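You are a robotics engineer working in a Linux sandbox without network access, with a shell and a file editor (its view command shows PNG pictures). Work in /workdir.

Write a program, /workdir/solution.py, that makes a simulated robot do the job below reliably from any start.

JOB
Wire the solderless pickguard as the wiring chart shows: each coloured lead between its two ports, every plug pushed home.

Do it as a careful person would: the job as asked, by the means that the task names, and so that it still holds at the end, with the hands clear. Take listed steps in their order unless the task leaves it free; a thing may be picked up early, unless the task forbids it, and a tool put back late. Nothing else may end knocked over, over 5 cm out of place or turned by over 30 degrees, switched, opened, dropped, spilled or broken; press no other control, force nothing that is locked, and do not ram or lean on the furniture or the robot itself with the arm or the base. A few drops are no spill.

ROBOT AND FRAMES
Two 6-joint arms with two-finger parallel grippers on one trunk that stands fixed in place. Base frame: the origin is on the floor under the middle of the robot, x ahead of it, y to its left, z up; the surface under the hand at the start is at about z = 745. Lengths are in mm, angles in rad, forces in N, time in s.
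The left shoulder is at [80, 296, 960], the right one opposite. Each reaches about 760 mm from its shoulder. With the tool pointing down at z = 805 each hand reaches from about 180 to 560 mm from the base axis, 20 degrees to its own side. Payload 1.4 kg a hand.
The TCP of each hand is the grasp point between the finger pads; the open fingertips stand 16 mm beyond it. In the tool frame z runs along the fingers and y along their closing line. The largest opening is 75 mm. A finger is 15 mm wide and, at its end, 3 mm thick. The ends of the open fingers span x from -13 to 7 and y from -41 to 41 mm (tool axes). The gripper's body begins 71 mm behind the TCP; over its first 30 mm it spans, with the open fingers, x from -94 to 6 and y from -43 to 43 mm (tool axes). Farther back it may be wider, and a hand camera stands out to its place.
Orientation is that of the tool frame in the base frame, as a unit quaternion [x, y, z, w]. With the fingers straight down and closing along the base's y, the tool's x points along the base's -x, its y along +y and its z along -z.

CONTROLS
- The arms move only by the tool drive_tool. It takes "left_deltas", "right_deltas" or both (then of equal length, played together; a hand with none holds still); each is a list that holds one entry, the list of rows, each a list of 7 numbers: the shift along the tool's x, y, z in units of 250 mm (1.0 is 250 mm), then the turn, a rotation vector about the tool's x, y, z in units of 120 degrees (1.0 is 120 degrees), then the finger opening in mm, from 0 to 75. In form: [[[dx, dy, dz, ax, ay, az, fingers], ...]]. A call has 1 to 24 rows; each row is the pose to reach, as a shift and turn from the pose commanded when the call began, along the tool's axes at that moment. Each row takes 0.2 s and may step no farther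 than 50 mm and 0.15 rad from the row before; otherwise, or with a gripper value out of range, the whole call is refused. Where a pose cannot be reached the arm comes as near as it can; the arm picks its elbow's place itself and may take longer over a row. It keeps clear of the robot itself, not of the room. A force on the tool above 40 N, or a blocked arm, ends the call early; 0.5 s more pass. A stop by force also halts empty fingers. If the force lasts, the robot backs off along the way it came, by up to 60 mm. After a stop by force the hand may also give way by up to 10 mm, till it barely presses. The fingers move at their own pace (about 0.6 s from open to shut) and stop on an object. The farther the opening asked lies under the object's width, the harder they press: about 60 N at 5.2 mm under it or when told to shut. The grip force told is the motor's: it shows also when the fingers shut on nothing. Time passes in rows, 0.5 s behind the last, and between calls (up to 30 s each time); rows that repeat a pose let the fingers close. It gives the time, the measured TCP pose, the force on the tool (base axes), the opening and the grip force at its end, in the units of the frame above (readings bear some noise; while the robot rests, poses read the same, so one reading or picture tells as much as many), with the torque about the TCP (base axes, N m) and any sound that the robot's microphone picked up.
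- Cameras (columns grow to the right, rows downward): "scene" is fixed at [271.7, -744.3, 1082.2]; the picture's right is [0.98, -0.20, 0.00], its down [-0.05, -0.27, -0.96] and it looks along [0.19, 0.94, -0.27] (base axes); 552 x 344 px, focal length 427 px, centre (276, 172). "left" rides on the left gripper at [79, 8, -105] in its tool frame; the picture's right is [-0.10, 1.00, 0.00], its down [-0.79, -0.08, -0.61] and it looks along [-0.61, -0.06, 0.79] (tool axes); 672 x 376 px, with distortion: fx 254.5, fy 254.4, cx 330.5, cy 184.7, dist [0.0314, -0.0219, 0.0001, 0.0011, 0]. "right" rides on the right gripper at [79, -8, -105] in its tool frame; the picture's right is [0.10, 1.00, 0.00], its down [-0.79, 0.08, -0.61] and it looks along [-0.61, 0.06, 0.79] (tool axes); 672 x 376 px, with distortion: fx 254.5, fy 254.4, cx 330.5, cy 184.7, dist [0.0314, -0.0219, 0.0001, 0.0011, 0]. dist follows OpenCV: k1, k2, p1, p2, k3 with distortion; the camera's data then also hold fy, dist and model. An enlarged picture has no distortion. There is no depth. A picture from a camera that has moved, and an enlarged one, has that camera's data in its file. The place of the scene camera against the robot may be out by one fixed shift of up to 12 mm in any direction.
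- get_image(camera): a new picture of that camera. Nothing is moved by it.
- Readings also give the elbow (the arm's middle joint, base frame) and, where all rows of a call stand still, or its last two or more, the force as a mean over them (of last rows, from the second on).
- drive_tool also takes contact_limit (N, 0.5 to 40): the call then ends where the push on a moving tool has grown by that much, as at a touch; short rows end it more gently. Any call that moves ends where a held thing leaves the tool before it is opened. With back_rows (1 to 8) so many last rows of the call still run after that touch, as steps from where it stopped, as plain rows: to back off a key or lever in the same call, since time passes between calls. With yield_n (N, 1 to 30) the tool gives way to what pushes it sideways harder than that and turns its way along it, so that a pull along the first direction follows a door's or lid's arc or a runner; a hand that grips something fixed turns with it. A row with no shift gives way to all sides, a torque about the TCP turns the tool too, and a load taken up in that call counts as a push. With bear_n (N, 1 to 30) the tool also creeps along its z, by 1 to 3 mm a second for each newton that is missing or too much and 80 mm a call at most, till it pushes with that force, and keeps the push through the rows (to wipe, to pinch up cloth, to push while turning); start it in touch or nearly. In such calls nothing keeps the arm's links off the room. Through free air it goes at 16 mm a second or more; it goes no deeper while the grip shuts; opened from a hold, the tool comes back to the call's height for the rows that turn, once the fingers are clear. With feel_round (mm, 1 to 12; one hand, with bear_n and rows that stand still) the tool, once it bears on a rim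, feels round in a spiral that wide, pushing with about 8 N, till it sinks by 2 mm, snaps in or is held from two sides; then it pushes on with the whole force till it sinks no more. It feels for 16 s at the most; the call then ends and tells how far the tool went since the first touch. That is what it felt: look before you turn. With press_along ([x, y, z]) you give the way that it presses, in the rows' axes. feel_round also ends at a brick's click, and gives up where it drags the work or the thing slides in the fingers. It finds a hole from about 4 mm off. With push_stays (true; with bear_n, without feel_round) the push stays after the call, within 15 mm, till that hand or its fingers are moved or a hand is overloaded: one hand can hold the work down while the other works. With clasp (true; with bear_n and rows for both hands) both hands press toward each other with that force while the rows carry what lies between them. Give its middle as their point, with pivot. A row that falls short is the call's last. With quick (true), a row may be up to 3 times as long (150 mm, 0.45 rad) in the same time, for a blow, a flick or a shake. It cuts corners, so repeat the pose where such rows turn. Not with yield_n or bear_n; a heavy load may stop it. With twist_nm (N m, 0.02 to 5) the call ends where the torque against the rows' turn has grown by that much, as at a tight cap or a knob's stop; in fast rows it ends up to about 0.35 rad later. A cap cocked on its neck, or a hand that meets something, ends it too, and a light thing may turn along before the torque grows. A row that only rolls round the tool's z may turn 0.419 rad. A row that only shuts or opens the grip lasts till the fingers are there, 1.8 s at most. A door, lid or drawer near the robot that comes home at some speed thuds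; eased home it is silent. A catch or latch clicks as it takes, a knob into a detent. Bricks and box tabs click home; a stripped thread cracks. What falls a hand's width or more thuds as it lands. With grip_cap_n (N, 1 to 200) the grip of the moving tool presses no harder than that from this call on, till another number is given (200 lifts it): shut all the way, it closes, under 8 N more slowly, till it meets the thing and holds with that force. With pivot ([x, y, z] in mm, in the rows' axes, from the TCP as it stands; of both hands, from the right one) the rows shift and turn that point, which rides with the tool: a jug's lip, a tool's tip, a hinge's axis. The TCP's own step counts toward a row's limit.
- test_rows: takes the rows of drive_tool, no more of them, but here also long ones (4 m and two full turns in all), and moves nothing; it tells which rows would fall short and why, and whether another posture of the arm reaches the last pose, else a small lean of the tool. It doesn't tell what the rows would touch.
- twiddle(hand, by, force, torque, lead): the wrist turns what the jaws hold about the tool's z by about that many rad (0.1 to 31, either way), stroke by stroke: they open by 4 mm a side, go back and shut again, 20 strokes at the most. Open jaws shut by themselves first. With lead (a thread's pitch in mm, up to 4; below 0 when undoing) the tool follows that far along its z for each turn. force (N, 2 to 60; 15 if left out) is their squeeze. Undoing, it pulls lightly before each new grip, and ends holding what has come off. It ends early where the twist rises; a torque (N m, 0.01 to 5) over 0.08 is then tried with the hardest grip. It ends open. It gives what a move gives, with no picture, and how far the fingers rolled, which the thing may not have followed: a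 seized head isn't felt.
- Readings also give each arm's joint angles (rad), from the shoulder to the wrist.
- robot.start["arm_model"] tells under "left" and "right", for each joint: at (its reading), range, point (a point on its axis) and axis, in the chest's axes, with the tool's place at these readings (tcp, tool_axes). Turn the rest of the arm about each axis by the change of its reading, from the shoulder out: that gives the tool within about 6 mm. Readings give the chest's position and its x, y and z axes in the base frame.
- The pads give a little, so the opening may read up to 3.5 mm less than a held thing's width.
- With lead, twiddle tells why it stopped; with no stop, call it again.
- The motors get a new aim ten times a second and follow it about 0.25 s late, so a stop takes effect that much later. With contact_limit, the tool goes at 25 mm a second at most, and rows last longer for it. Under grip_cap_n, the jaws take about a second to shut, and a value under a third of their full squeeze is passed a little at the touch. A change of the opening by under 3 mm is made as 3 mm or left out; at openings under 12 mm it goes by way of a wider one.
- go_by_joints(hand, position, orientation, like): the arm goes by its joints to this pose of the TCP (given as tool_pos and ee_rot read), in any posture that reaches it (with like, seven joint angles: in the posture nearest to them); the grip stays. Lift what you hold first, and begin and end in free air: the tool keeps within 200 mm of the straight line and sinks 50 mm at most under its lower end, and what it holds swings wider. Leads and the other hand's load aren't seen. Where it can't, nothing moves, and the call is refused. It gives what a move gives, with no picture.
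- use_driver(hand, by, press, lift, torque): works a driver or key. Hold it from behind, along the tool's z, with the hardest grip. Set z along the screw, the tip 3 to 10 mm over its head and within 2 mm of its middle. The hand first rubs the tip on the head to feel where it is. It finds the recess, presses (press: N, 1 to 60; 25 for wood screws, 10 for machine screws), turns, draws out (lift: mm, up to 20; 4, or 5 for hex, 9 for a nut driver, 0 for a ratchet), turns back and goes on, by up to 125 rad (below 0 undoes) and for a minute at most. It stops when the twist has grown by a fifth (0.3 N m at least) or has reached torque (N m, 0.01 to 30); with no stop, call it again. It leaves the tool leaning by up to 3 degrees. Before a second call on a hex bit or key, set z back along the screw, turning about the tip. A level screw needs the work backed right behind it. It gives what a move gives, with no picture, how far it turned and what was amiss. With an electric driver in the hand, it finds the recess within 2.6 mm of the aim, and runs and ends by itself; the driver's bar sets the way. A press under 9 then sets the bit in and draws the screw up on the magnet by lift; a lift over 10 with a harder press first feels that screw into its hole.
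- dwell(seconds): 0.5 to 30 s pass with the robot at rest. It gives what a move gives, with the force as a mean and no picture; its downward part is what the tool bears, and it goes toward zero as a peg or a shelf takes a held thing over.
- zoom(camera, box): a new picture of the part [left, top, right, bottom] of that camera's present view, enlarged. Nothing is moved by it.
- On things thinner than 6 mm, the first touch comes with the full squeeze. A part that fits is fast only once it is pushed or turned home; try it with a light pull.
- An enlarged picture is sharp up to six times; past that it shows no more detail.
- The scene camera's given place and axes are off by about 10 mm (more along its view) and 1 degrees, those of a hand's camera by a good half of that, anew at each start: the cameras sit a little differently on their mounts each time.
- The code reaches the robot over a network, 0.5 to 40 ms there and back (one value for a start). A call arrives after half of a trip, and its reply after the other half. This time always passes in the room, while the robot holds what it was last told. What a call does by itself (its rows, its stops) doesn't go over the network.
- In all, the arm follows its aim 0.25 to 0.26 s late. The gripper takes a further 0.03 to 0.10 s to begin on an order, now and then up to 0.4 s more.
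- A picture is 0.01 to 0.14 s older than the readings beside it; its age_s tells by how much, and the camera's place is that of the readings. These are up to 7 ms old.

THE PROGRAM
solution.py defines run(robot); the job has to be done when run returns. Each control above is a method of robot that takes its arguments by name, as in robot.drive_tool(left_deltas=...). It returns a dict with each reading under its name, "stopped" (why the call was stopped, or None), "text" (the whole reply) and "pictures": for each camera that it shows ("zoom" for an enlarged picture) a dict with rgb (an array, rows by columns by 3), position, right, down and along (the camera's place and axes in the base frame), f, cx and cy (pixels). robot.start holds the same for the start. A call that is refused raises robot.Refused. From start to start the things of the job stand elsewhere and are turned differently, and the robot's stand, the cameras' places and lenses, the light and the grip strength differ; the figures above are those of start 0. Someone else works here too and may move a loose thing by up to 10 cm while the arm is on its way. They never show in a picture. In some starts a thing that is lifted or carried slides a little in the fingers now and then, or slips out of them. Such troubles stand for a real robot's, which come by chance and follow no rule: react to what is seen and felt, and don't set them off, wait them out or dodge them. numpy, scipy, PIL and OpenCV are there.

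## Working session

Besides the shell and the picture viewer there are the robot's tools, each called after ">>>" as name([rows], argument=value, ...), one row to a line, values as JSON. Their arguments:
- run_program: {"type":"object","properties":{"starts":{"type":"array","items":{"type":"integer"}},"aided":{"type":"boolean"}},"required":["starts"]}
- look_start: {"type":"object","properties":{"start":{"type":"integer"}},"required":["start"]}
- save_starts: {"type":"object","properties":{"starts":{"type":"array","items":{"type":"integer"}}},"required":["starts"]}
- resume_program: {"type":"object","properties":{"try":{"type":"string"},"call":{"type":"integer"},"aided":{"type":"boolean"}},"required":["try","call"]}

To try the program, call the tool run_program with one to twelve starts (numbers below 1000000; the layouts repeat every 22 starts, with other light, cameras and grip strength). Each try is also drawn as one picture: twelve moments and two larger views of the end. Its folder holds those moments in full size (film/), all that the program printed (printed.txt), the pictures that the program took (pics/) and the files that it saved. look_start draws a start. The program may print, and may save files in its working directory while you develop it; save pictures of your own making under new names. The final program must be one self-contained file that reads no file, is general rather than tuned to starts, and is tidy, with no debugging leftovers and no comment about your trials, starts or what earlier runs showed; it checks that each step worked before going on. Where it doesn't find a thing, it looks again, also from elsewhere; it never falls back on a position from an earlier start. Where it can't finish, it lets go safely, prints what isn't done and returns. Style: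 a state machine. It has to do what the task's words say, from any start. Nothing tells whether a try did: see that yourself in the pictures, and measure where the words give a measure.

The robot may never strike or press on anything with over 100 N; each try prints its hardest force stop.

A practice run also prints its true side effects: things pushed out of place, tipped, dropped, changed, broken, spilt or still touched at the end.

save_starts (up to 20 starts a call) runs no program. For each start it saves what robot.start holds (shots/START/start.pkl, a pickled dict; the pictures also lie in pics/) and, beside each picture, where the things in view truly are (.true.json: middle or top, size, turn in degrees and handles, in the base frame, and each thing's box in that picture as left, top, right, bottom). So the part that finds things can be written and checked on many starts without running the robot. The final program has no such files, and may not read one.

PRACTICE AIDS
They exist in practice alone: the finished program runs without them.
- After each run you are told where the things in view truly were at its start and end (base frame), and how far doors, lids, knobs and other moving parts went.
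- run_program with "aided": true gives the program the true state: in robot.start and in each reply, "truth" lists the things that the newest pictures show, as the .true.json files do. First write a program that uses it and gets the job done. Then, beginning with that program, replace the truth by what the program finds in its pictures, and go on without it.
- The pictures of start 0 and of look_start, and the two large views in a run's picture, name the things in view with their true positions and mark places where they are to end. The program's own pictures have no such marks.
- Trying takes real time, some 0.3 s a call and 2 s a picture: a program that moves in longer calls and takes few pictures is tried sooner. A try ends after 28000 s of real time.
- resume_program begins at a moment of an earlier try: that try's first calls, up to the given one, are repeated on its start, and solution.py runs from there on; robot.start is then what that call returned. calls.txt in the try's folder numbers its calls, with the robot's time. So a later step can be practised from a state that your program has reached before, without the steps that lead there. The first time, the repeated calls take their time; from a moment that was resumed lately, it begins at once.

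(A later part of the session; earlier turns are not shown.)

>>> run_program(starts=[0], aided=true)

```text
start 0: the program ran to its end; ended at 49 s after 66 calls; force stops 0; side effects: lm blue lead a is still touched; picture: runs/013_start0/film.png
truly, at the start (base frame, mm): white lead middle [420.0, 326.0, 759.0]; white plug middle [340.0, 326.0, 758.0], turned 0.0 degrees; white plug middle [500.0, 326.0, 758.0], turned 180.0 degrees; yellow lead middle [420.0, 250.0, 759.0]; yellow plug middle [340.0, 250.0, 758.0], turned 0.0 degrees; yellow plug middle [500.0, 250.0, 758.0], turned 180.0 degrees; red lead middle [420.0, 364.0, 759.0]; red plug middle [340.0, 364.0, 758.0], turned 0.0 degrees; red plug middle [500.0, 364.0, 758.0], turned 180.0 degrees; blue lead middle [420.0, 288.0, 759.0]; blue plug middle [340.0, 288.0, 758.0], turned 0.0 degrees; blue plug middle [500.0, 288.0, 758.0], turned 180.0 degrees; green lead middle [420.0, -236.0, 759.0]; green plug middle [340.0, -236.0, 758.0], turned 0.0 degrees; green plug middle [500.0, -236.0, 758.0], turned 180.0 degrees; orange lead middle [420.0, -160.0, 759.0]
truly, at the end (base frame, mm): white lead middle [420.0, 326.0, 759.0]; white plug middle [340.0, 326.0, 758.0], turned 0.0 degrees; white plug middle [500.0, 326.0, 758.0], turned 180.0 degrees; yellow lead middle [420.0, 250.0, 759.0]; yellow plug middle [340.0, 250.0, 758.0], turned 0.0 degrees; yellow plug middle [500.0, 250.0, 758.0], turned 180.0 degrees; red lead middle [420.0, 364.0, 759.0]; red plug middle [340.0, 364.0, 758.0], turned 0.0 degrees; red plug middle [500.0, 364.0, 758.0], turned 180.0 degrees; blue lead middle [409.0, 13.0, 1014.0]; blue plug middle [408.0, 43.0, 1065.0], turned -94.0 degrees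; blue plug middle [411.0, 9.0, 935.0], turned -131.0 degrees; green lead middle [420.0, -236.0, 759.0]; green plug middle [340.0, -236.0, 758.0], turned 0.0 degrees; green plug middle [500.0, -236.0, 758.0], turned 180.0 degrees; orange lead middle [420.0, -160.0, 759.0]
15 141 [ 0.9 -0.1 -1.7] [('blue plug', [349.0, 288.0, 793.0], 0.0, 1), ('blue plug', [500.0, 288.0, 758.0], 180.0, 1)]
30 138 [ 0.3 -0.5 -1.4] [('blue plug', [366.0, 287.0, 825.0], 0.0, 1), ('blue plug', [502.0, 288.0, 759.0], -180.0, 13)]
45 136 [-1.8 -0.1 -0.9] [('blue plug', [390.0, 286.0, 854.0], 0.0, 1), ('blue plug', [509.0, 288.0, 760.0], -178.0, 56)]
60 134 [-3.  -0.6 -1.3] [('blue plug', [419.0, 287.0, 876.0], 0.0, 1), ('blue plug', [510.0, 288.0, 759.0], -177.0, 70)]
64 140 [-1.2 -0.5 -0.7] [('blue plug', [425.0, 287.0, 885.0], 0.0, 1), ('blue plug', [495.0, 288.0, 759.0], -176.0, 79)]
66 150 [ 0.3 -0.3 -1.1] [('blue plug', [424.0, 287.0, 893.0], 0.0, 1), ('blue plug', [477.0, 288.0, 762.0], 178.0, 85)]
68 165 [-0.1 -0.1 -1.2] [('blue plug', [423.0, 288.0, 911.0], 0.0, 1), ('blue plug', [467.0, 288.0, 777.0], 163.0, 88)]
70 185 [ 0.3  0.6 -0.3] [('blue plug', [421.0, 288.0, 930.0], 0.0, 2), ('blue plug', [461.0, 288.0, 796.0], 157.0, 90)]
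P1 [ 406.45   33.15 1070.04]
[('blue plug', [408.0, 43.0, 1064.0], -94.0, 21), ('blue plug', [412.0, 10.0, 935.0], -116.0, 91)]
[('blue plug', [408.0, 43.0, 1065.0], -94.0, 21), ('blue plug', [411.0, 9.0, 935.0], -131.0, 91)]
[('blue plug', [408.0, 43.0, 1065.0], -94.0, 21), ('blue plug', [411.0, 9.0, 935.0], -131.0, 91)]
[('blue plug', [408.0, 43.0, 1065.0], -94.0, 21), ('blue plug', [411.0, 9.0, 935.0], -131.0, 91)]
[('blue plug', [408.0, 43.0, 1064.0], -94.0, 21), ('blue plug', [411.0, 9.0, 935.0], -131.0, 91)]
90 29 [('blue plug', [408.0, 43.0, 1065.0], -94.0, 21), ('blue plug', [411.0, 9.0, 935.0], -131.0, 91)]
60 32 [('blue plug', [408.0, 43.0, 1065.0], -94.0, 21), ('blue plug', [411.0, 9.0, 935.0], -131.0, 91)]
30 35 [('blue plug', [408.0, 43.0, 1065.0], -94.0, 21), ('blue plug', [411.0, 9.0, 935.0], -131.0, 91)]
```

```bash
cd /workdir; cut -c1-190 runs/013_start0/notes.txt | tail -32; head -12 runs/013_start0/printed.txt
```

```text
4 t5.9 l calibrate [  75.9     8.57 -109.86] share 0.92 96 [0]
5 t5.9 l board [-181.62   71.38  340.77] share 0.91 2005 [1]
7 t8.6 r calibrate [ 78.64 -10.05 -97.69] share 0.65 96 [2]
8 t8.6 r board [-189.86 -161.52  326.5 ] share 0.86 2054 [3]
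12 t15.7 l   fix [-80.96 237.7  141.44] jump [-2.15 -5.71 -0.29] 2.5 deg share 0.87 1487 [4] w 24.0
14 t17.0 l   fix [-78.7  243.2   72.05] jump [0.47 0.26 0.58] 0.5 deg share 0.88 842 [5] w 24.0
17 t17.9 l   fix [-80.84 243.08  52.5 ] jump [0.04 1.72 0.15] 0.2 deg share 0.84 755 [6, 7] w 24.0
17 t17.9 l     standing ('blue', 1, 'rack -80 +243') [-81.23 243.13  15.13] up [ 0.16 -0.05] yaw -1 share 0.92 179 [7]
19 t19.3 l   fix [-83.58 243.19  35.13] jump [ 0.04 -0.11  0.2 ] 0.2 deg share 0.86 591 [8] w 24.0
22 t20.8 l   fix [-83.91 243.13  34.58] jump [ 0.07 -0.15 -0.06] 0.0 deg share 0.83 638 [9, 10] w 10.9
25 t22.4 l   fix [-83.58 243.21  44.39] jump [-0.23 -0.47 -0.78] 0.1 deg share 0.82 720 [11, 12] w 10.9
25 t22.4 l     held  [ 0.76  0.01 20.  ] up [-10.72   0.04] yaw 180 share 0.67 112 [12]
27 t23.8 SCENE 13
29 t25.2 SCENE 14
31 t26.6 SCENE 15
33 t27.9 SCENE 16
35 t28.9 SCENE 17
37 t29.8 SCENE 18
39 t30.8 SCENE 19
41 t32.0 SCENE 20
43 t36.3 SCENE 21
45 t37.6 SCENE 22
47 t38.8 SCENE 23
49 t40.1 SCENE 24
51 t41.3 SCENE 25
58 t46.5 SCENE 30
62 t47.6 SCENE 33
66 t48.6 SCENE 36
15 141 [ 0.9 -0.1 -1.7] [('blue plug', [349.0, 288.0, 793.0], 0.0, 1), ('blue plug', [500.0, 288.0, 758.0], 180.0, 1)]
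30 138 [ 0.3 -0.5 -1.4] [('blue plug', [366.0, 287.0, 825.0], 0.0, 1), ('blue plug', [502.0, 288.0, 759.0], -180.0, 13)]
45 136 [-1.8 -0.1 -0.9] [('blue plug', [390.0, 286.0, 854.0], 0.0, 1), ('blue plug', [509.0, 288.0, 760.0], -178.0, 56)]
60 134 [-3.  -0.6 -1.3] [('blue plug', [419.0, 287.0, 876.0], 0.0, 1), ('blue plug', [510.0, 288.0, 759.0], -177.0, 70)]
64 140 [-1.2 -0.5 -0.7] [('blue plug', [425.0, 287.0, 885.0], 0.0, 1), ('blue plug', [495.0, 288.0, 759.0], -176.0, 79)]
66 150 [ 0.3 -0.3 -1.1] [('blue plug', [424.0, 287.0, 893.0], 0.0, 1), ('blue plug', [477.0, 288.0, 762.0], 178.0, 85)]
68 165 [-0.1 -0.1 -1.2] [('blue plug', [423.0, 288.0, 911.0], 0.0, 1), ('blue plug', [467.0, 288.0, 777.0], 163.0, 88)]
70 185 [ 0.3  0.6 -0.3] [('blue plug', [421.0, 288.0, 930.0], 0.0, 2), ('blue plug', [461.0, 288.0, 796.0], 157.0, 90)]
P1 [ 406.45   33.15 1070.04]
[('blue plug', [408.0, 43.0, 1064.0], -94.0, 21), ('blue plug', [412.0, 10.0, 935.0], -116.0, 91)]
[('blue plug', [408.0, 43.0, 1065.0], -94.0, 21), ('blue plug', [411.0, 9.0, 935.0], -131.0, 91)]
[('blue plug', [408.0, 43.0, 1065.0], -94.0, 21), ('blue plug', [411.0, 9.0, 935.0], -131.0, 91)]
```

```bash
cd /workdir; ls; ls dev tmp runs; wc -l dev/*.py; cat solution.py
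```

```text
dev
old
pics
runs
shots
solution.py
start0
tmp
dev:
__pycache__
bench.py
dbg.py
devlog.py
geo.py
hand.py
model.py
skills.py
vision.py
xp.py

runs:
002_start1
003_start0
004_start0
005_start0
005_start8
006_start0
007_start0
008_start0
009_start0
010_start0
011_start0
012_start0
013_start0

tmp:
a.png
b.png
d0.png
d01.png
d02.png
d1.png
d2.png
fb.py
ik.py
m.png
m_left0.png
m_left1.png
m_right0.png
m_right1.png
m_scene0.png
m_scene1.png
mont.py
o.png
o786.png
pf.py
pl.py
port_010.png
port_027.png
port_052.png
port_056.png
z.py
   86 dev/bench.py
   18 dev/dbg.py
   57 dev/devlog.py
   96 dev/geo.py
  191 dev/hand.py
  176 dev/model.py
  176 dev/skills.py
  151 dev/vision.py
   64 dev/xp.py
 1015 total
import sys; sys.path.insert(0,'/workdir/dev')
from devlog import *
def tr(r,c): return [(t['name'],t['centre'],t.get('yaw'),t.get('tilt')) for t in r.get('truth',[]) if t['name']==c+' plug']
def run(robot):
    robot,bench,(L,R),log=setup(robot); c='blue'
    try:
        p=next(p for p in bench.plugs if (p.colour,p.facing)==(c,1)); q=bench.partner(p)
        g=pick(L,p,12); o=HOLES[q.hole]+(-7.5,0,12)
        at=lambda a,r: shift(*(o+r*np.array([-np.cos(np.radians(a)),0,np.sin(np.radians(a))])-BOOT))@inv(g)
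        for a,r in ((15,141),(30,138),(45,136),(60,134),(64,140),(66,150),(68,165),(70,185)):
            L.go([at(a,r)],pace=10); print(a,r,L.force,tr(scene(robot,bench,o+(-40,0,50),3),c))
        q.hole=None
        H=bench.base@shift(400,40,1085)@turn('y',-20)@pointing((0,0,0),30,-90)
        L.go([shift(0,0,50)@L.pose,H],pace=20)
        P1=apply(inv(bench.base)@L.pose@g,(0,0,0)); print('P1',P1)
        for k in range(5):
            print(tr(scene(robot,bench,L.pose[:3,3]-(0,0,80),2.5),c)); robot.dwell(seconds=0.7)
        L.shot(); L.shot((-40,0,130),3)
        for back in (90,60,30):
            C=bench.base@pointing((400,5,960),85,70)@shift(0,0,-back)
            R.go([C],40); R.shot(); s=R.shot((0,0,10+back),3); print(back,s.picture['index'],tr(scene(robot,bench,L.pose[:3,3]-(0,0,80),1.5),c))
    finally: log.save()
```

```bash
cd /workdir/dev; cat geo.py model.py vision.py
```

```text
import numpy as np
import cv2
from scipy.spatial.transform import Rotation as Rot

# ---------------------------------------------------------------------------
# Frames
# ---------------------------------------------------------------------------


def frame(R=None, p=(0, 0, 0)):
    T = np.eye(4)
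    if R is not None:
        T[:3, :3] = R
    T[:3, 3] = p
    return T


def shift(x, y, z):
    return frame(p=(x, y, z))


def turn(axis, degrees):
    return frame(Rot.from_euler(axis, degrees, degrees=True).as_matrix())


def inv(T):
    return frame(T[:3, :3].T, -T[:3, :3].T @ T[:3, 3])


def apply(T, points):
    return np.asarray(points, float) @ T[:3, :3].T + T[:3, 3]


def twist(x):
    """The frame of a shift x[:3] and a rotation vector x[3:]."""
    return frame(Rot.from_rotvec(x[3:]).as_matrix(), x[:3])


def untwist(T):
    return np.r_[T[:3, 3], Rot.from_matrix(T[:3, :3]).as_rotvec()]


def blend(A, B, s):
    return A @ twist(untwist(inv(A) @ B) * s)


def unit(v):
    return v / np.maximum(np.linalg.norm(v, axis=-1, keepdims=True), 1e-9)


def angle(A, B):
    return float(np.degrees(np.linalg.norm(untwist(inv(A) @ B)[3:])))


class Chain:
    """The six moving joints of one arm, in the base frame."""

    def __init__(self, model, reading):
        chest = frame(np.array(reading["chest axes"]).T, reading["chest position"])
        self.used = [i for i, (lo, hi) in enumerate(model["range"]) if hi > lo]
        self.at = np.array(model["at"])[self.used]
        self.low, self.high = np.array(model["range"])[self.used].T
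        self.points = apply(chest, np.array(model["point"])[self.used])
        self.axes = unit(np.array(model["axis"])[self.used] @ chest[:3, :3].T)
        tool = Rot.from_matrix(np.array(model["tool_axes"]).T).as_matrix()
        self.tool = chest @ frame(tool, model["tcp"])
        self.cross = [np.cross(np.eye(3), a) for a in self.axes]

    def forward(self, q):
        """The tool's frame, and its Jacobian in base axes."""
        T, points, axes = np.eye(4), [], []
        for point, axis, K, a in zip(self.points, self.axes, self.cross, q - self.at):
            points.append(apply(T, point))
            axes.append(T[:3, :3] @ axis)
            R = np.eye(3) + np.sin(a) * K + (1 - np.cos(a)) * K @ K
            T = T @ frame(R, point - R @ point)
        T = T @ self.tool
        axes = np.array(axes)
        return T, np.vstack([np.cross(axes, T[:3, 3] - np.array(points)).T, axes.T])

    def inverse(self, goal, q):
        """Joint angles for a tool frame, starting from q; None if there are none."""
        scale = np.array([1, 1, 1, 200, 200, 200])
        for _ in range(40):
            T, J = self.forward(q)
            miss = np.r_[goal[:3, 3] - T[:3, 3], Rot.from_matrix(goal[:3, :3] @ T[:3, :3].T).as_rotvec()] * scale
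            if np.linalg.norm(miss) < 0.005:
                return q
            J = J * scale[:, None]
            step = np.linalg.solve(J.T @ J + 4 * np.eye(6), J.T @ miss)
            q = np.clip(q + step * min(1, 0.4 / np.abs(step).max()), self.low, self.high)
        return None

    def room(self, q):
        """How far the joints are from their ends, in rad."""
        return -1.0 if q is None else float(np.minimum(q - self.low, self.high - q).min())
from geo import *

# ---------------------------------------------------------------------------
# The parts, in mm. The board's frame has its origin on the bench top, midway
# between the two racks, with x along the racked leads and z up.
# ---------------------------------------------------------------------------

PORTS = {
    "SELECTOR N": (-37, 99), "SELECTOR M": (-37, 71), "SELECTOR B": (-37, 43), "SELECTOR OUT": (-37, 15),
    "NECK": (20, 90), "MIDDLE": (20, 32), "BRIDGE": (20, -26),
    "VOLUME IN": (-20, -24), "VOLUME OUT": (-20, -52), "VOLUME TONE": (-53, -38),
    "TREBLE IN": (-57, -81), "TREBLE OUT": (-57, -109), "BASS": (-101, -123),
    "JACK SIG": (22, -106), "JACK 9V": (22, -134), "BATTERY": (64, -120),
}
CIRCUIT_BOARDS = [(-68, -26, 2, 112), (-79, -11, -65, -11), (-86, -46, -121, -69), (-120, -90, -140, -106),
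                  (-9, 33, -147, -93)]
RACK_ROWS = (205, 243, 281, 319, -205, -243, -281, -319)
PORT_TOP, DECK, RACK_TOP, BASE_TOP = 57.1, 46.65, 14.0, 10.0
RACK_HOLES = {f"rack {x:+d} {y:+d}": (x, y) for y in RACK_ROWS for x in (-80, 80)}
HOLES = {**{name: np.array([*xy, PORT_TOP]) for name, xy in PORTS.items()},
         **{name: np.array([*xy, RACK_TOP]) for name, xy in RACK_HOLES.items()}}

# A plug's frame lies under its body, with x toward the cord and the nose down.
NOSE, BODY, CORD = 7.0, 17.0, 147.5
BOOT = np.array([7.5, 0.0, 12.0])

DARK, LIGHT, ANY = (0.33, 0.33, 0.33), (-0.33, -0.33, -0.33), (0.0, 0.0, 0.0)
GREEN, WHITE, WOOD = (1.0, -0.4, 0.0), (-0.7, 0.3, -0.3), (-0.6, 0.0, 1.2)
UP = np.array([0.0, 0.0, 1.0])


class Edges:
    """Points along edges. One shows where the eye is before its face `front` and behind its face `back`.

    `out` points away from the part, `round` is the edge's radius, and `colour` weighs the change of
    red, green and blue on the way out.
    """

    FIELDS = ("point", "along", "out", "front", "back", "round", "colour")

    def __init__(self, *arrays):
        for name, array in zip(self.FIELDS, arrays):
            setattr(self, name, np.asarray(array, float))

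    def __len__(self):
        return len(self.point)

    def __getitem__(self, which):
        return Edges(*(getattr(self, name)[which] for name in self.FIELDS))

    @classmethod
    def join(cls, parts):
        return cls(*(np.concatenate([getattr(part, name) for part in parts]) for name in cls.FIELDS))

    @classmethod
    def line(cls, a, b, out, colour, step, front=None, back=None, radius=0.0):
        a, b = np.array(a, float), np.array(b, float)
        n = max(1, round(np.linalg.norm(b - a) / step))
        points = a + (np.arange(n)[:, None] + 0.5) / n * (b - a)
        same = (unit(b - a), out, np.zeros(3) if front is None else front, np.zeros(3) if back is None else back)
        return cls(points, *(np.tile(v, (n, 1)) for v in same), np.full(n, radius), np.tile(colour, (n, 1)))

    @classmethod
    def rim(cls, x0, x1, y0, y1, z, colour, step, margin, side=0):
        """A level rectangle: all of it (side 0), or where its walls are hidden (1) or seen (-1)."""
        parts = []
        for a, b, out in (((x0, y0 + margin), (x0, y1 - margin), (-1, 0, 0)), ((x1, y0 + margin), (x1, y1 - margin), (1, 0, 0)),
                          ((x0 + margin, y0), (x1 - margin, y0), (0, -1, 0)), ((x0 + margin, y1), (x1 - margin, y1), (0, 1, 0))):
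            parts.append(cls.line((*a, z), (*b, z), out, colour, step, UP, side * np.array(out)))
        return cls.join(parts)

    @classmethod
    def box(cls, bounds, colour, step, radius=0.0, margin=0.7):
        """The outline of a box, from whichever side it is seen."""
        ends = np.reshape(bounds, (3, 2)) + [radius, -radius]
        parts = []
        for k in range(3):
            i, j = (k + 1) % 3, (k + 2) % 3
            for si, sj in ((0, 0), (0, 1), (1, 0), (1, 1)):
                a, b = np.zeros(3), np.zeros(3)
                a[[i, j, k]] = ends[i, si], ends[j, sj], ends[k, 0] + margin
                b[[i, j, k]] = ends[i, si], ends[j, sj], ends[k, 1] - margin
                m, n = np.eye(3)[i] * (2 * si - 1), np.eye(3)[j] * (2 * sj - 1)
                if b[k] > a[k]:
                    parts += [cls.line(a, b, m + n, colour, step, f, g, radius) for f, g in ((m, n), (n, m))]
        return cls.join(parts)

    def moved(self, T):
        R = T[:3, :3].T
        return Edges(apply(T, self.point), self.along @ R, self.out @ R, self.front @ R, self.back @ R,
                     self.round, self.colour)

    def seen_from(self, eye):
        view = eye - self.point
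        return self[((self.front * view).sum(1) >= 0) & ((self.back * view).sum(1) <= 0)]


def behind(points, eye, boxes, gap=1.5):
    """Which points have one of the boxes (rows of x0, x1, y0, y1, z0, z1) between them and the eye."""
    ray = eye - points + 1e-6
    start = (points + unit(ray) * gap)[:, None]
    t0, t1 = (boxes[:, 0::2] - start) / ray[:, None], (boxes[:, 1::2] - start) / ray[:, None]
    return (np.maximum(t0, t1).min(2) > np.maximum(np.minimum(t0, t1).max(2), 0)).any(1)


def board_model():
    """The edges of the fixed parts, and the boxes that may hide them."""
    edges, boxes = [], []
    for x, y in PORTS.values():
        boxes.append((x - 7.35, x + 7.35, y - 8.35, y + 8.35, DECK - 0.6, PORT_TOP))
        edges.append(Edges.box(boxes[-1], WHITE, 2.2, 0.6))
        edges.append(Edges.rim(x - 2.7, x + 2.7, y - 4.03, y + 4.03, PORT_TOP + 0.2, DARK, 0.9, 0.7))
    for x, y in RACK_HOLES.values():
        edges.append(Edges.rim(x - 3.25, x + 3.25, y - 4.75, y + 4.75, RACK_TOP, DARK, 1.2, 1.0))
    for outline in CIRCUIT_BOARDS:
        boxes.append((*outline, DECK - 1.6, DECK))
        edges.append(Edges.box(boxes[-1], GREEN, 3.5, margin=1.5))
    for name in ("NECK", "MIDDLE", "BRIDGE"):
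        y = PORTS[name][1]
        boxes.append((5, 79, y - 9, y + 9, DECK - 12, DECK))
        for s, x in ((-1, 10.8), (1, 73.2)):
            edges.append(Edges.line((11, y + 10 * s, DECK), (73, y + 10 * s, DECK), (0, s, 0), DARK, 4, UP, (0, s, 0)))
            for a in np.linspace(-1.3, 1.3, 8):
                out = np.array([s * np.cos(a), np.sin(a), 0])
                mid, half = (x, y, DECK) + 10 * out, np.cross(UP, out)
                edges.append(Edges.line(mid - half, mid + half, out, DARK, 4, UP, out))
    boxes.append((52, 117, -137, -103, BASE_TOP, DECK))
    edges.append(Edges.box(boxes[-1], DARK, 4, 1.0))
    for outline, top in (((-130, 122, -160, 160), BASE_TOP), ((-100, 100, 188, 336), RACK_TOP),
                         ((-100, 100, -336, -188), RACK_TOP)):
        boxes.append((*outline, 0, top))
        edges += [Edges.rim(*outline, top, WOOD, 4, 3, 1), Edges.rim(*outline, top, LIGHT, 4, 3, -1)]
    boxes += [(-75, 92, -68, 118, 31, 34), (-5, 29, -137, -103, BASE_TOP, DECK - 2)]
    return Edges.join(edges), np.array(boxes, float)


def finger_edges(opening):
    """The outline of the fingertips as the hand's camera sees it, in the tool's frame."""
    parts = []
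    for s in (-1, 1):
        y = s * opening / 2
        parts += [Edges.line((5, y, 16), (-4, y, 16), (0, -s, 0), DARK, 0.8),
                  Edges.line((-7, y + s * 0.1, 14), (-25, y + s * 0.1, -5), (0, -s, 0), DARK, 2),
                  Edges.line((6, y + s * 3.45, 13), (6, y + s * 7.1, -8), (0, s, 0), DARK, 1.2),
                  Edges.line((6.5, y + s * 0.7, 15.5), (6.5, y + s * 2.3, 15.5), (1, 0, 1), DARK, 0.25)]
    return Edges.join(parts)


def hand_hulls(opening):
    """Corner points of the two fingers and of the gripper's body, in the tool's frame."""
    finger = np.array([(7, 0, 16), (7, 3.5, 16), (-6, 0, 16), (-6, 3.5, 16), (7, 0, -55), (7, 21, -55),
                       (-75, 0, -55), (-75, 21, -55)]) + (0, opening / 2, 0)
    body = [(x, y, z) for x in (-94, 7) for y in (-60, 60) for z in (-52, -100)]
    return [finger, finger * (1, -1, 1), np.array(body, float)]


PLUG_BODY = Edges.join([Edges.box((-5, 5, -6, 6, 0, BODY - 0.2), ANY, 0.45, 1.0, 0.2),
                        Edges.rim(-4.45, 4.45, -5.45, 5.45, BODY, ANY, 0.45, 0.6, -1)])
PLUG_NOSE = Edges.box((-2, 2, -3.5, 3.5, -NOSE, 0), ANY, 0.25, 0.4, 0.3)


def standing_plug(eye):
    """The edges that show of a plug whose nose is in a hole."""
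    return PLUG_BODY.seen_from(eye)


def free_plug(eye):
    nose = PLUG_NOSE.seen_from(eye)
    hidden = behind(nose.point, eye, np.array([(-4.8, 4.8, -5.8, 5.8, 0, BODY)]), 0.1)
    return Edges.join([standing_plug(eye), nose[~hidden]])


def held_plug(eye):
    """The edges that show of a plug between the pads."""
    edges = free_plug(eye)
    return edges[(np.abs(edges.point[:, 1]) < 4.3) | (edges.point[:, 2] < 2)]
from model import *

# ---------------------------------------------------------------------------
# Pictures, and fitting known edges to them
# ---------------------------------------------------------------------------


class Shot:
    """One picture, free of distortion. `read` is the camera's frame by the robot's readings."""

    def __init__(self, picture):
        self.rgb = np.ascontiguousarray(picture["rgb"])
        self.f = float(picture["f"])
        self.centre = np.array([picture["cx"], picture["cy"]]) - 0.5
        if picture.get("dist") is not None:
            K = np.array([[self.f, 0, self.centre[0]], [0, self.f, self.centre[1]], [0, 0, 1]])
            self.rgb = cv2.undistort(self.rgb, K, np.array(picture["dist"], float))
        axes = np.array([picture["right"], picture["down"], picture["along"]]).T
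        self.read = frame(Rot.from_matrix(axes).as_matrix(), picture["position"])
        self.height, self.width = self.rgb.shape[:2]
        self.smooth = cv2.GaussianBlur(self.rgb.astype(np.float32), (0, 0), 0.7)
        self.covered = np.zeros((self.height, self.width), np.uint8)

    def project(self, points):
        """Pixels of points given in the camera's frame."""
        return points[..., :2] / np.maximum(points[..., 2:], 1.0) * self.f + self.centre

    def rays(self, pixels):
        flat = (np.asarray(pixels, float) - self.centre) / self.f
        return np.concatenate([flat, np.ones_like(flat[..., :1])], -1)

    def inside(self, pixels, border=3):
        return ((pixels >= border) & (pixels < (self.width - 1 - border, self.height - 1 - border))).all(-1)

    def silhouette(self, hulls, grow=0.0):
        """The mask of convex bodies, each given by its corners in the camera's frame."""
        mask = np.zeros_like(self.covered)
        for hull in hulls:
            corners = cv2.convexHull(np.round(self.project(hull) * 8).clip(-2e5, 2e5).astype(np.int32))
            cv2.fillConvexPoly(mask, corners, 1, shift=3)
            if grow >= 1:
                cv2.polylines(mask, [corners], True, 1, int(2 * grow), shift=3)
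        return mask

    def sample(self, image, pixels):
        pixels = np.asarray(pixels, np.float32)
        return cv2.remap(image, pixels[..., 0], pixels[..., 1], cv2.INTER_LINEAR, borderMode=cv2.BORDER_REPLICATE)


class Trace:
    """Edges as they should lie in a picture whose camera has the given frame among them."""

    def __init__(self, shot, edges, camera):
        edges = edges.moved(inv(camera))
        pixels = shot.project(edges.point)
        keep = (edges.point[:, 2] > 20) & shot.inside(pixels)
        at = np.round(pixels[keep]).astype(int)
        keep[keep] = shot.covered[at[:, 1], at[:, 0]] == 0
        self.shot, self.edges, pixels = shot, edges[keep], pixels[keep]
        point = self.edges.point
        along = unit(shot.project(point + 0.1 * self.edges.along) - pixels)
        normal = along[:, ::-1] * (1, -1)
        outward = ((shot.project(point + 0.1 * self.edges.out) - pixels) * normal).sum(1, keepdims=True)
        self.normal = normal * np.where(outward < 0, -1, 1)
        scale = shot.f / point[:, 2:]
        self.pixels = pixels + self.normal * self.edges.round[:, None] * scale
        pull = np.c_[self.normal, -(self.normal * point[:, :2]).sum(1) / point[:, 2]] * scale
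        self.slope = np.c_[-pull, np.cross(pull, point)]

    def __len__(self):
        return len(self.pixels)

    def search(self, reach):
        """How far out the picture's edge lies at each point, in pixels, and how clear it is (0 to 1)."""
        steps = np.arange(-reach - 1, reach + 1.01, 0.5)
        across = self.pixels[:, None] + self.normal[:, None] * steps[:, None]
        side = self.normal[:, None, ::-1] * (1, -1)
        profile = sum(self.shot.sample(self.shot.smooth, across + k * side) for k in (-1, 0, 1)) / 3
        change = profile[:, 2:] - profile[:, :-2]
        colour = self.edges.colour[:, None]
        score = np.where(colour.any(2), (change * colour).sum(2), np.linalg.norm(change, axis=2) / 1.7)
        steps, rows = steps[1:-1], np.arange(len(self))
        best = (score * np.exp(-0.5 * (steps / reach) ** 2))[:, 1:-1].argmax(1) + 1
        for _ in range(2):
            best = np.clip(best + (score[rows, best + 1] > score[rows, best]) * 1
                           - (score[rows, best - 1] > score[rows, best]), 1, len(steps) - 2)
        a, b, c = (score[rows, best + k] for k in (-1, 0, 1))
        peak = (b >= a) & (b >= c)
        offset = steps[best] + peak * 0.25 * (a - c) / np.minimum(a - 2 * b + c, -1e-6)
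        return offset, peak * np.clip((b - 2.5) / 10, 0, 1)

    def best_shift(self, reach):
        """The shift in the picture, up to `reach` pixels, that lays the edges best on the picture's."""
        step = max(1.0, reach / 14)
        image = cv2.GaussianBlur(self.shot.smooth, (0, 0), 0.7 * step)
        gx, gy = (cv2.Sobel(image, -1, *d) * (0.5 + 0.5 * step) for d in ((1, 0), (0, 1)))
        some = slice(None, None, len(self) // 500 + 1)
        shifts = np.mgrid[-reach:reach + 0.1:step, -reach:reach + 0.1:step].reshape(2, -1).T
        at = self.pixels[some] + shifts[:, None]
        normal, colour = self.normal[some], self.edges.colour[some]
        change = self.shot.sample(gx, at) * normal[:, :1] + self.shot.sample(gy, at) * normal[:, 1:]
        score = np.where(colour.any(1), (change * colour).sum(2), np.linalg.norm(change, axis=2) / 1.7)
        return shifts[np.tanh(score / 60).sum(1).argmax()]


def doubt(pivot, mm, degrees):
    """The information of a camera frame that is known to `mm` at the frame `pivot` and to `degrees` about it."""
    back = inv(pivot)
    R, p = back[:3, :3], back[:3, 3]
    A = np.block([[R, np.cross(np.eye(3), p) @ R], [np.zeros((3, 3)), R]])
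    sigma = np.r_[np.broadcast_to(mm, 3), np.radians(np.broadcast_to(degrees, 3))]
    return A.T @ (A / sigma[:, None] ** 2)


class Fit:
    """The camera frame that lays edges(eye) on the pictures, near a prior frame with the given information."""

    def __init__(self, shots, edges, prior, information, reaches, start=None):
        self.camera = prior if start is None else start
        self.good, self.count, self.information = 0.0, 0, information
        for reach in reaches:
            visible = edges(self.camera[:3, 3])
            traces = [t for t in (Trace(shot, visible, self.camera) for shot in shots) if len(t)]
            if not traces:
                break
            offset, clear = np.hstack([trace.search(reach) for trace in traces])
            slope = np.vstack([trace.slope for trace in traces])
            pull = information @ untwist(inv(self.camera) @ prior)
            step = np.zeros(6)
            for width in (1.0, 0.7, 0.5, 0.4, 0.33, 0.33):
                miss = offset - slope @ step
                weight = clear / (1 + (miss / (width * reach)) ** 2) ** 2
                self.information = (slope.T * weight) @ slope + information
                step = np.linalg.solve(self.information, (slope.T * weight) @ offset + pull)
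            self.camera = self.camera @ twist(step)
            self.good, self.count = float(((clear > 0.1) & (np.abs(miss) < 0.9)).sum()), len(miss)
            self.traces, self.miss, self.clear = traces, miss, clear

    @property
    def share(self):
        return self.good / max(self.count, 1)

    def spread(self, point):
        """How unsure the place of a point (given in the camera's frame) is, in mm."""
        A = np.c_[np.eye(3), -np.cross(np.eye(3), point)]
        return float(np.sqrt(np.trace(A @ np.linalg.solve(self.information, A.T))))


def slid(camera, shot, pixels, depth):
    """The camera frame, moved so that things at that depth shift by so many pixels."""
    return camera @ shift(*(-np.asarray(pixels) * depth / shot.f), 0)
```

```bash
cd /workdir/dev; cat hand.py bench.py
```

```text
from vision import *

# ---------------------------------------------------------------------------
# One arm with its gripper and camera
# ---------------------------------------------------------------------------


class Trouble(Exception):
    """A step did not work."""


def pointing(place, lean=0.0, yaw=0.0):
    """The tool frame with the fingers down, leaning away from the robot by `lean` degrees."""
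    return shift(*place) @ turn("z", yaw) @ turn("y", 180 - lean)


class Hand:
    """Frames are in the board's frame, except `read` and `aim`, which are the robot's own figures."""

    def __init__(self, robot, name, bench):
        self.robot, self.name, self.bench = robot, name, bench
        self.side = 1 if name == "left" else -1
        self.chain = Chain(robot.start["arm_model"][name], robot.start)
        self.take(robot.start)
        self.aim, self.lag, self.opening = self.read.copy(), np.zeros(6), 75.0
        self.given_mount = self.mount = inv(self.read) @ Shot(robot.start["pictures"][name]).read
        self.fixes, self.latest = [], None

    def take(self, reply):
        get = lambda key: reply[f"{self.name}_{key}"]
        self.read = frame(Rot.from_quat(get("ee_rot")).as_matrix(), get("tool_pos"))
        self.width, self.force = get("gripper_width"), np.array(get("wrist_force"))
        self.joints = np.array(get("joint angles"))[self.chain.used]
        self.stopped, self.text = reply["stopped"], reply["text"]

    def heard(self, sound):
        return any(line.startswith("heard") and sound in line for line in self.text.split("\n"))

    # The readings are some millimetres and degrees out. Each fix by the camera tells by how much,
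    # and a smooth field through the fixes carries that over to other poses.

    @staticmethod
    def features(read):
        return np.r_[(read[:3, 3] - (400, 0, 850)) / 300, read[:3, :3].ravel() / 1.2]

    @staticmethod
    def kernel(a, b):
        return 30 + 3 * a[:, :3] @ b[:, :3].T + np.exp(-0.5 * ((a[:, None] - b) ** 2).sum(2))

    def field(self, read):
        return (self.kernel(self.features(read)[None], self.places) @ self.weights)[0]

    def error(self, read):
        if not self.fixes:
            return np.eye(4)
        at, extra = self.latest
        return twist(self.field(read) + extra * np.exp(-np.linalg.norm(read[:3, 3] - at) / 60))

    def learn(self, pose, keep=True):
        place, error = self.features(self.read), untwist(inv(self.bench.base @ self.read) @ pose)
        if keep or not self.fixes:
            self.fixes = [f for f in self.fixes if np.linalg.norm(f[0] - place) > 0.06] + [(place, error)]
            self.places, errors = (np.array(column) for column in zip(*self.fixes))
            self.weights = np.linalg.solve(self.kernel(self.places, self.places) + 0.02 * np.eye(len(errors)), errors)
        self.latest = self.read[:3, 3].copy(), error - self.field(self.read)

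    @property
    def pose(self):
        return self.bench.base @ self.read @ self.error(self.read)

    def reading_for(self, pose):
        plain = read = inv(self.bench.base) @ pose
        for _ in range(3):
            read = plain @ inv(self.error(read))
        return read

    def room(self, pose):
        """How far from their ends the joints would be at a pose, in rad; negative if out of reach."""
        return self.chain.room(self.chain.inverse(self.reading_for(pose), self.joints))

    # Moving

    def drive(self, aims, opening=None, **options):
        """Play a row for each aim."""
        if opening is not None:
            self.opening = float(opening)
        for first in range(0, len(aims), 24):
            part = aims[first:first + 24]
            steps = [untwist(inv(self.aim) @ aim) / ([250] * 3 + [2 * np.pi / 3] * 3) for aim in part]
            rows = [[*map(float, step), self.opening] for step in steps]
            self.take(self.robot.drive_tool(**{f"{self.name}_deltas": [rows]}, **options))
            self.aim = self.read.copy() if self.stopped else part[-1]
            self.bench.note('drive', self, rows=rows)  # DEV
            if self.stopped:
                return False
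        return True

    def rows_through(self, aims, pace):
        rows, last = [], self.aim
        for aim in aims:
            step = untwist(inv(last) @ aim)
            n = int(max(np.linalg.norm(step[:3]) / pace, np.linalg.norm(step[3:]) / 0.11)) + 1
            rows += [blend(last, aim, (k + 1) / n) for k in range(n)]
            last = aim
        return rows

    def go_read(self, reads, opening=None, pace=25.0):
        """Go through free air along poses given as readings."""
        done = self.drive(self.rows_through([read @ twist(self.lag) for read in reads], pace), opening)
        if not done:
            raise Trouble(f"the {self.name} hand was stopped: {self.stopped}")
        self.lag += 0.25 * (untwist(inv(self.read) @ self.aim) - self.lag)

    def go(self, poses, opening=None, pace=25.0):
        self.go_read([self.reading_for(pose) for pose in poses], opening, pace)

    def by(self, step, opening=None, pace=2.0):
        """Shift the aim along the board's axes."""
        way = self.read[:3, :3] @ self.pose[:3, :3].T @ step
        return self.drive(self.rows_through([shift(*way) @ self.aim], pace), opening)

    def grip(self, opening):
        self.drive([self.aim] * 3, opening)

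    def nudge(self, pose, shake=1.0):
        """Make a small correction, and shake the joints so that they settle amid their friction."""
        miss = untwist(inv(self.pose) @ pose)
        self.lag += 0.5 * (untwist(inv(self.read) @ self.aim) - self.lag)
        aim = self.read @ twist(miss) @ twist(self.lag)
        q = self.chain.inverse(aim, self.joints)
        rows = self.rows_through([aim], 5.0)
        if q is not None:
            swing = np.array([1, 1, -1, 2, 2, 2]) * 0.007 * shake
            rows += [self.chain.forward(q + swing * (1 - k / 8) * (-1) ** k)[0] for k in range(8)]
        if not self.drive(rows + [aim]):
            raise Trouble(f"the {self.name} hand was stopped: {self.stopped}")

    # Looking

    def shot(self, point=None, zoom=1.0):
        """A picture, enlarged about a point given in the tool's frame."""
        box = np.array([0, 0, 672, 376])
        if point is not None:
            seen, half = apply(inv(self.mount), point), np.array([336, 189]) / zoom
            middle = np.clip(seen[:2] / seen[2] * 254.5 + (330.5, 184.7), half, box[2:] - half)
            box = np.r_[middle - half, middle + half]
        picture = self.robot.zoom(camera=self.name, box=[int(v) for v in box])["pictures"]["zoom"]
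        shot = Shot(picture)
        shot.picture = picture  # DEV
        return shot

    def mask(self, shot, margin=1.2):
        """Mark where the gripper hides the view; the margin is in mm at the fingertips."""
        hulls = [apply(inv(self.mount), hull) for hull in hand_hulls(self.width)]
        shot.covered = shot.silhouette(hulls, margin * shot.f / 145)
        return shot

    def calibrate(self):
        """Find the camera's place on the gripper from the look of the fingertips."""
        shot, edges, fits = self.shot((0, 0, 8), 2.2), finger_edges(self.width), []
        for depth in range(-18, 19, 6):
            start = self.given_mount @ shift(0, 0, depth)
            start = slid(start, shot, Trace(shot, edges, start).best_shift(shot.f * 0.1), 140 - depth)
            fits.append(Fit([shot], lambda eye: edges, self.given_mount, doubt(np.eye(4), 10, 0.7), (6, 4, 3, 2, 2), start))
        best = max(fits, key=lambda fit: fit.good)
        self.bench.note('calibrate', self, fit=best)  # DEV
        if best.share > 0.6:
            self.mount = best.camera
        return best.share > 0.6

    def fix(self, close=None, keep=True):
        """Find the tool's pose from a picture of the board; with `close`, also from an enlarged one about that point."""
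        self.wide = self.mask(self.shot())
        prior = self.pose @ self.mount
        for reach, mm, degrees in ((8, 3, 1.5), (28, 12, 4)):
            trace = Trace(self.wide, self.bench.edges(prior[:3, 3]), prior)
            if len(trace) < 60:
                raise Trouble(f"the {self.name} camera does not face the board")
            information = doubt(inv(self.mount), mm, degrees)
            start = slid(prior, self.wide, trace.best_shift(reach), np.median(trace.edges.point[:, 2]))
            fit = Fit([self.wide], self.bench.edges, prior, information, (6, 5, 4, 3, 2, 2), start)
            if fit.share > 0.52:
                break
        else:
            self.bench.note('lost', self, fit=fit)  # DEV
            raise Trouble(f"the {self.name} camera does not recognise the board")
        if close is not None:
            self.close = self.mask(self.shot(close, 5.5))
            fit = Fit([self.wide, self.close], self.bench.edges, prior, information, (4, 3, 2, 2), fit.camera)
        self.bench.note('fix', self, fit=fit, prior=prior, close=close)  # DEV
        self.learn(fit.camera @ inv(self.mount), keep)
from hand import *

# ---------------------------------------------------------------------------
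# What is known of the bench
# ---------------------------------------------------------------------------


class Plug:
    """`facing` is 1 where the cord leaves along the board's x, and -1 where it leaves against it."""

    def __init__(self, colour, facing, hole=None):
        self.colour, self.facing, self.hole = colour, facing, hole

    def frame_in(self, hole, height=0.0):
        return shift(*(HOLES[hole] + height * UP)) @ turn("z", 90 - 90 * self.facing)


class Bench:
    def __init__(self):
        self.base = np.eye(4)
        self.plugs = []
        self.fixed_edges, self.fixed_boxes = board_model()
        self.plug_edges = Edges.box((-5, 5, -6, 6, 0, BODY), ANY, 2.0, 1.0)
        self.note = lambda *a, **k: None  # DEV

    def plug_in(self, hole):
        return next((plug for plug in self.plugs if plug.hole == hole), None)

    def partner(self, plug):
        return next(other for other in self.plugs if other.colour == plug.colour and other is not plug)

    def boxes(self):
        plugs = [np.repeat(HOLES[plug.hole], 2) + (-5, 5, -6, 6, 0, BODY) for plug in self.plugs if plug.hole]
        return np.vstack([self.fixed_boxes, *plugs])

    def edges(self, eye):
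        """The edges that show from a place."""
        plugs = [self.plug_edges.moved(shift(*HOLES[plug.hole])) for plug in self.plugs if plug.hole]
        edges = Edges.join([self.fixed_edges, *plugs]).seen_from(eye)
        surface = edges.point + unit(edges.out) * (edges.round[:, None] + 0.2)
        return edges[~behind(surface, eye, self.boxes())]

    def clear_height(self, places, reach=14.0):
        """The top of whatever stands within `reach` of each place."""
        boxes, xy = self.boxes(), np.asarray(places)[:, None, :2]
        gap = np.linalg.norm(np.maximum(0, np.maximum(boxes[:, [0, 2]] - xy, xy - boxes[:, [1, 3]])), axis=2)
        return np.where(gap < reach, boxes[:, 5], 0).max(1)


def board_candidates(shot):
    """Likely frames of the board in the base frame, from the pattern of its green circuit boards."""
    cell, level = 3.0, 745 + DECK
    x, y = np.mgrid[100:760:cell, -450:450:cell]
    seen = apply(inv(shot.read), np.stack([x, y, np.full_like(x, level)], -1))
    pixels = shot.project(seen)
    rgb = shot.sample(shot.smooth, pixels) / np.median(shot.smooth.max(2))
    visible = shot.inside(pixels) & (seen[..., 2] > 50) & (shot.sample(shot.covered, pixels) == 0)
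    green = np.clip(((rgb[..., 1] - rgb[..., 0]) / (rgb.sum(2) + 0.15) - 0.02) * 12, 0, 1)
    evidence = np.where(visible, green - 0.3, 0).astype(np.float32)
    found = []
    for yaw in range(-24, 25, 4):
        grid = np.mgrid[-60:61, -60:61].transpose(1, 2, 0) * cell @ turn("z", yaw)[:2, :2]
        u, v = grid[..., 0], grid[..., 1]
        pattern = np.any([(u > a) & (u < b) & (v > c) & (v < d) for a, b, c, d in CIRCUIT_BOARDS], 0).astype(np.float32)
        pattern -= 0.7 * cv2.GaussianBlur(pattern, (0, 0), 5)
        score = cv2.filter2D(evidence, -1, pattern, borderType=cv2.BORDER_CONSTANT)
        at = np.unravel_index(score.argmax(), score.shape)
        found.append((score[at], shift(x[at], y[at], level - DECK) @ turn("z", yaw)))
    return [board for _, board in sorted(found, key=lambda item: -item[0])[:3]]


def find_board(shot, bench):
    """The best fit of the board's edges to a picture taken from above."""
    fits = []
    for board in board_candidates(shot):
        for rise in (-14, 0, 14):
            camera = inv(board) @ shot.read
            middle = apply(inv(camera), (-45, -20, DECK))
            camera = camera @ shift(*(-unit(middle) * rise))
            trace = Trace(shot, bench.edges(camera[:3, 3]), camera)
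            if len(trace) > 300:
                start = slid(camera, shot, trace.best_shift(7), middle[2])
                fits.append(Fit([shot], bench.edges, camera, doubt(shift(*middle), 15, 5), (7, 6, 5, 4, 3, 3, 2, 2), start))
                if fits[-1].share > 0.66:
                    return fits[-1]
    return max(fits, key=lambda fit: fit.good, default=None)
```

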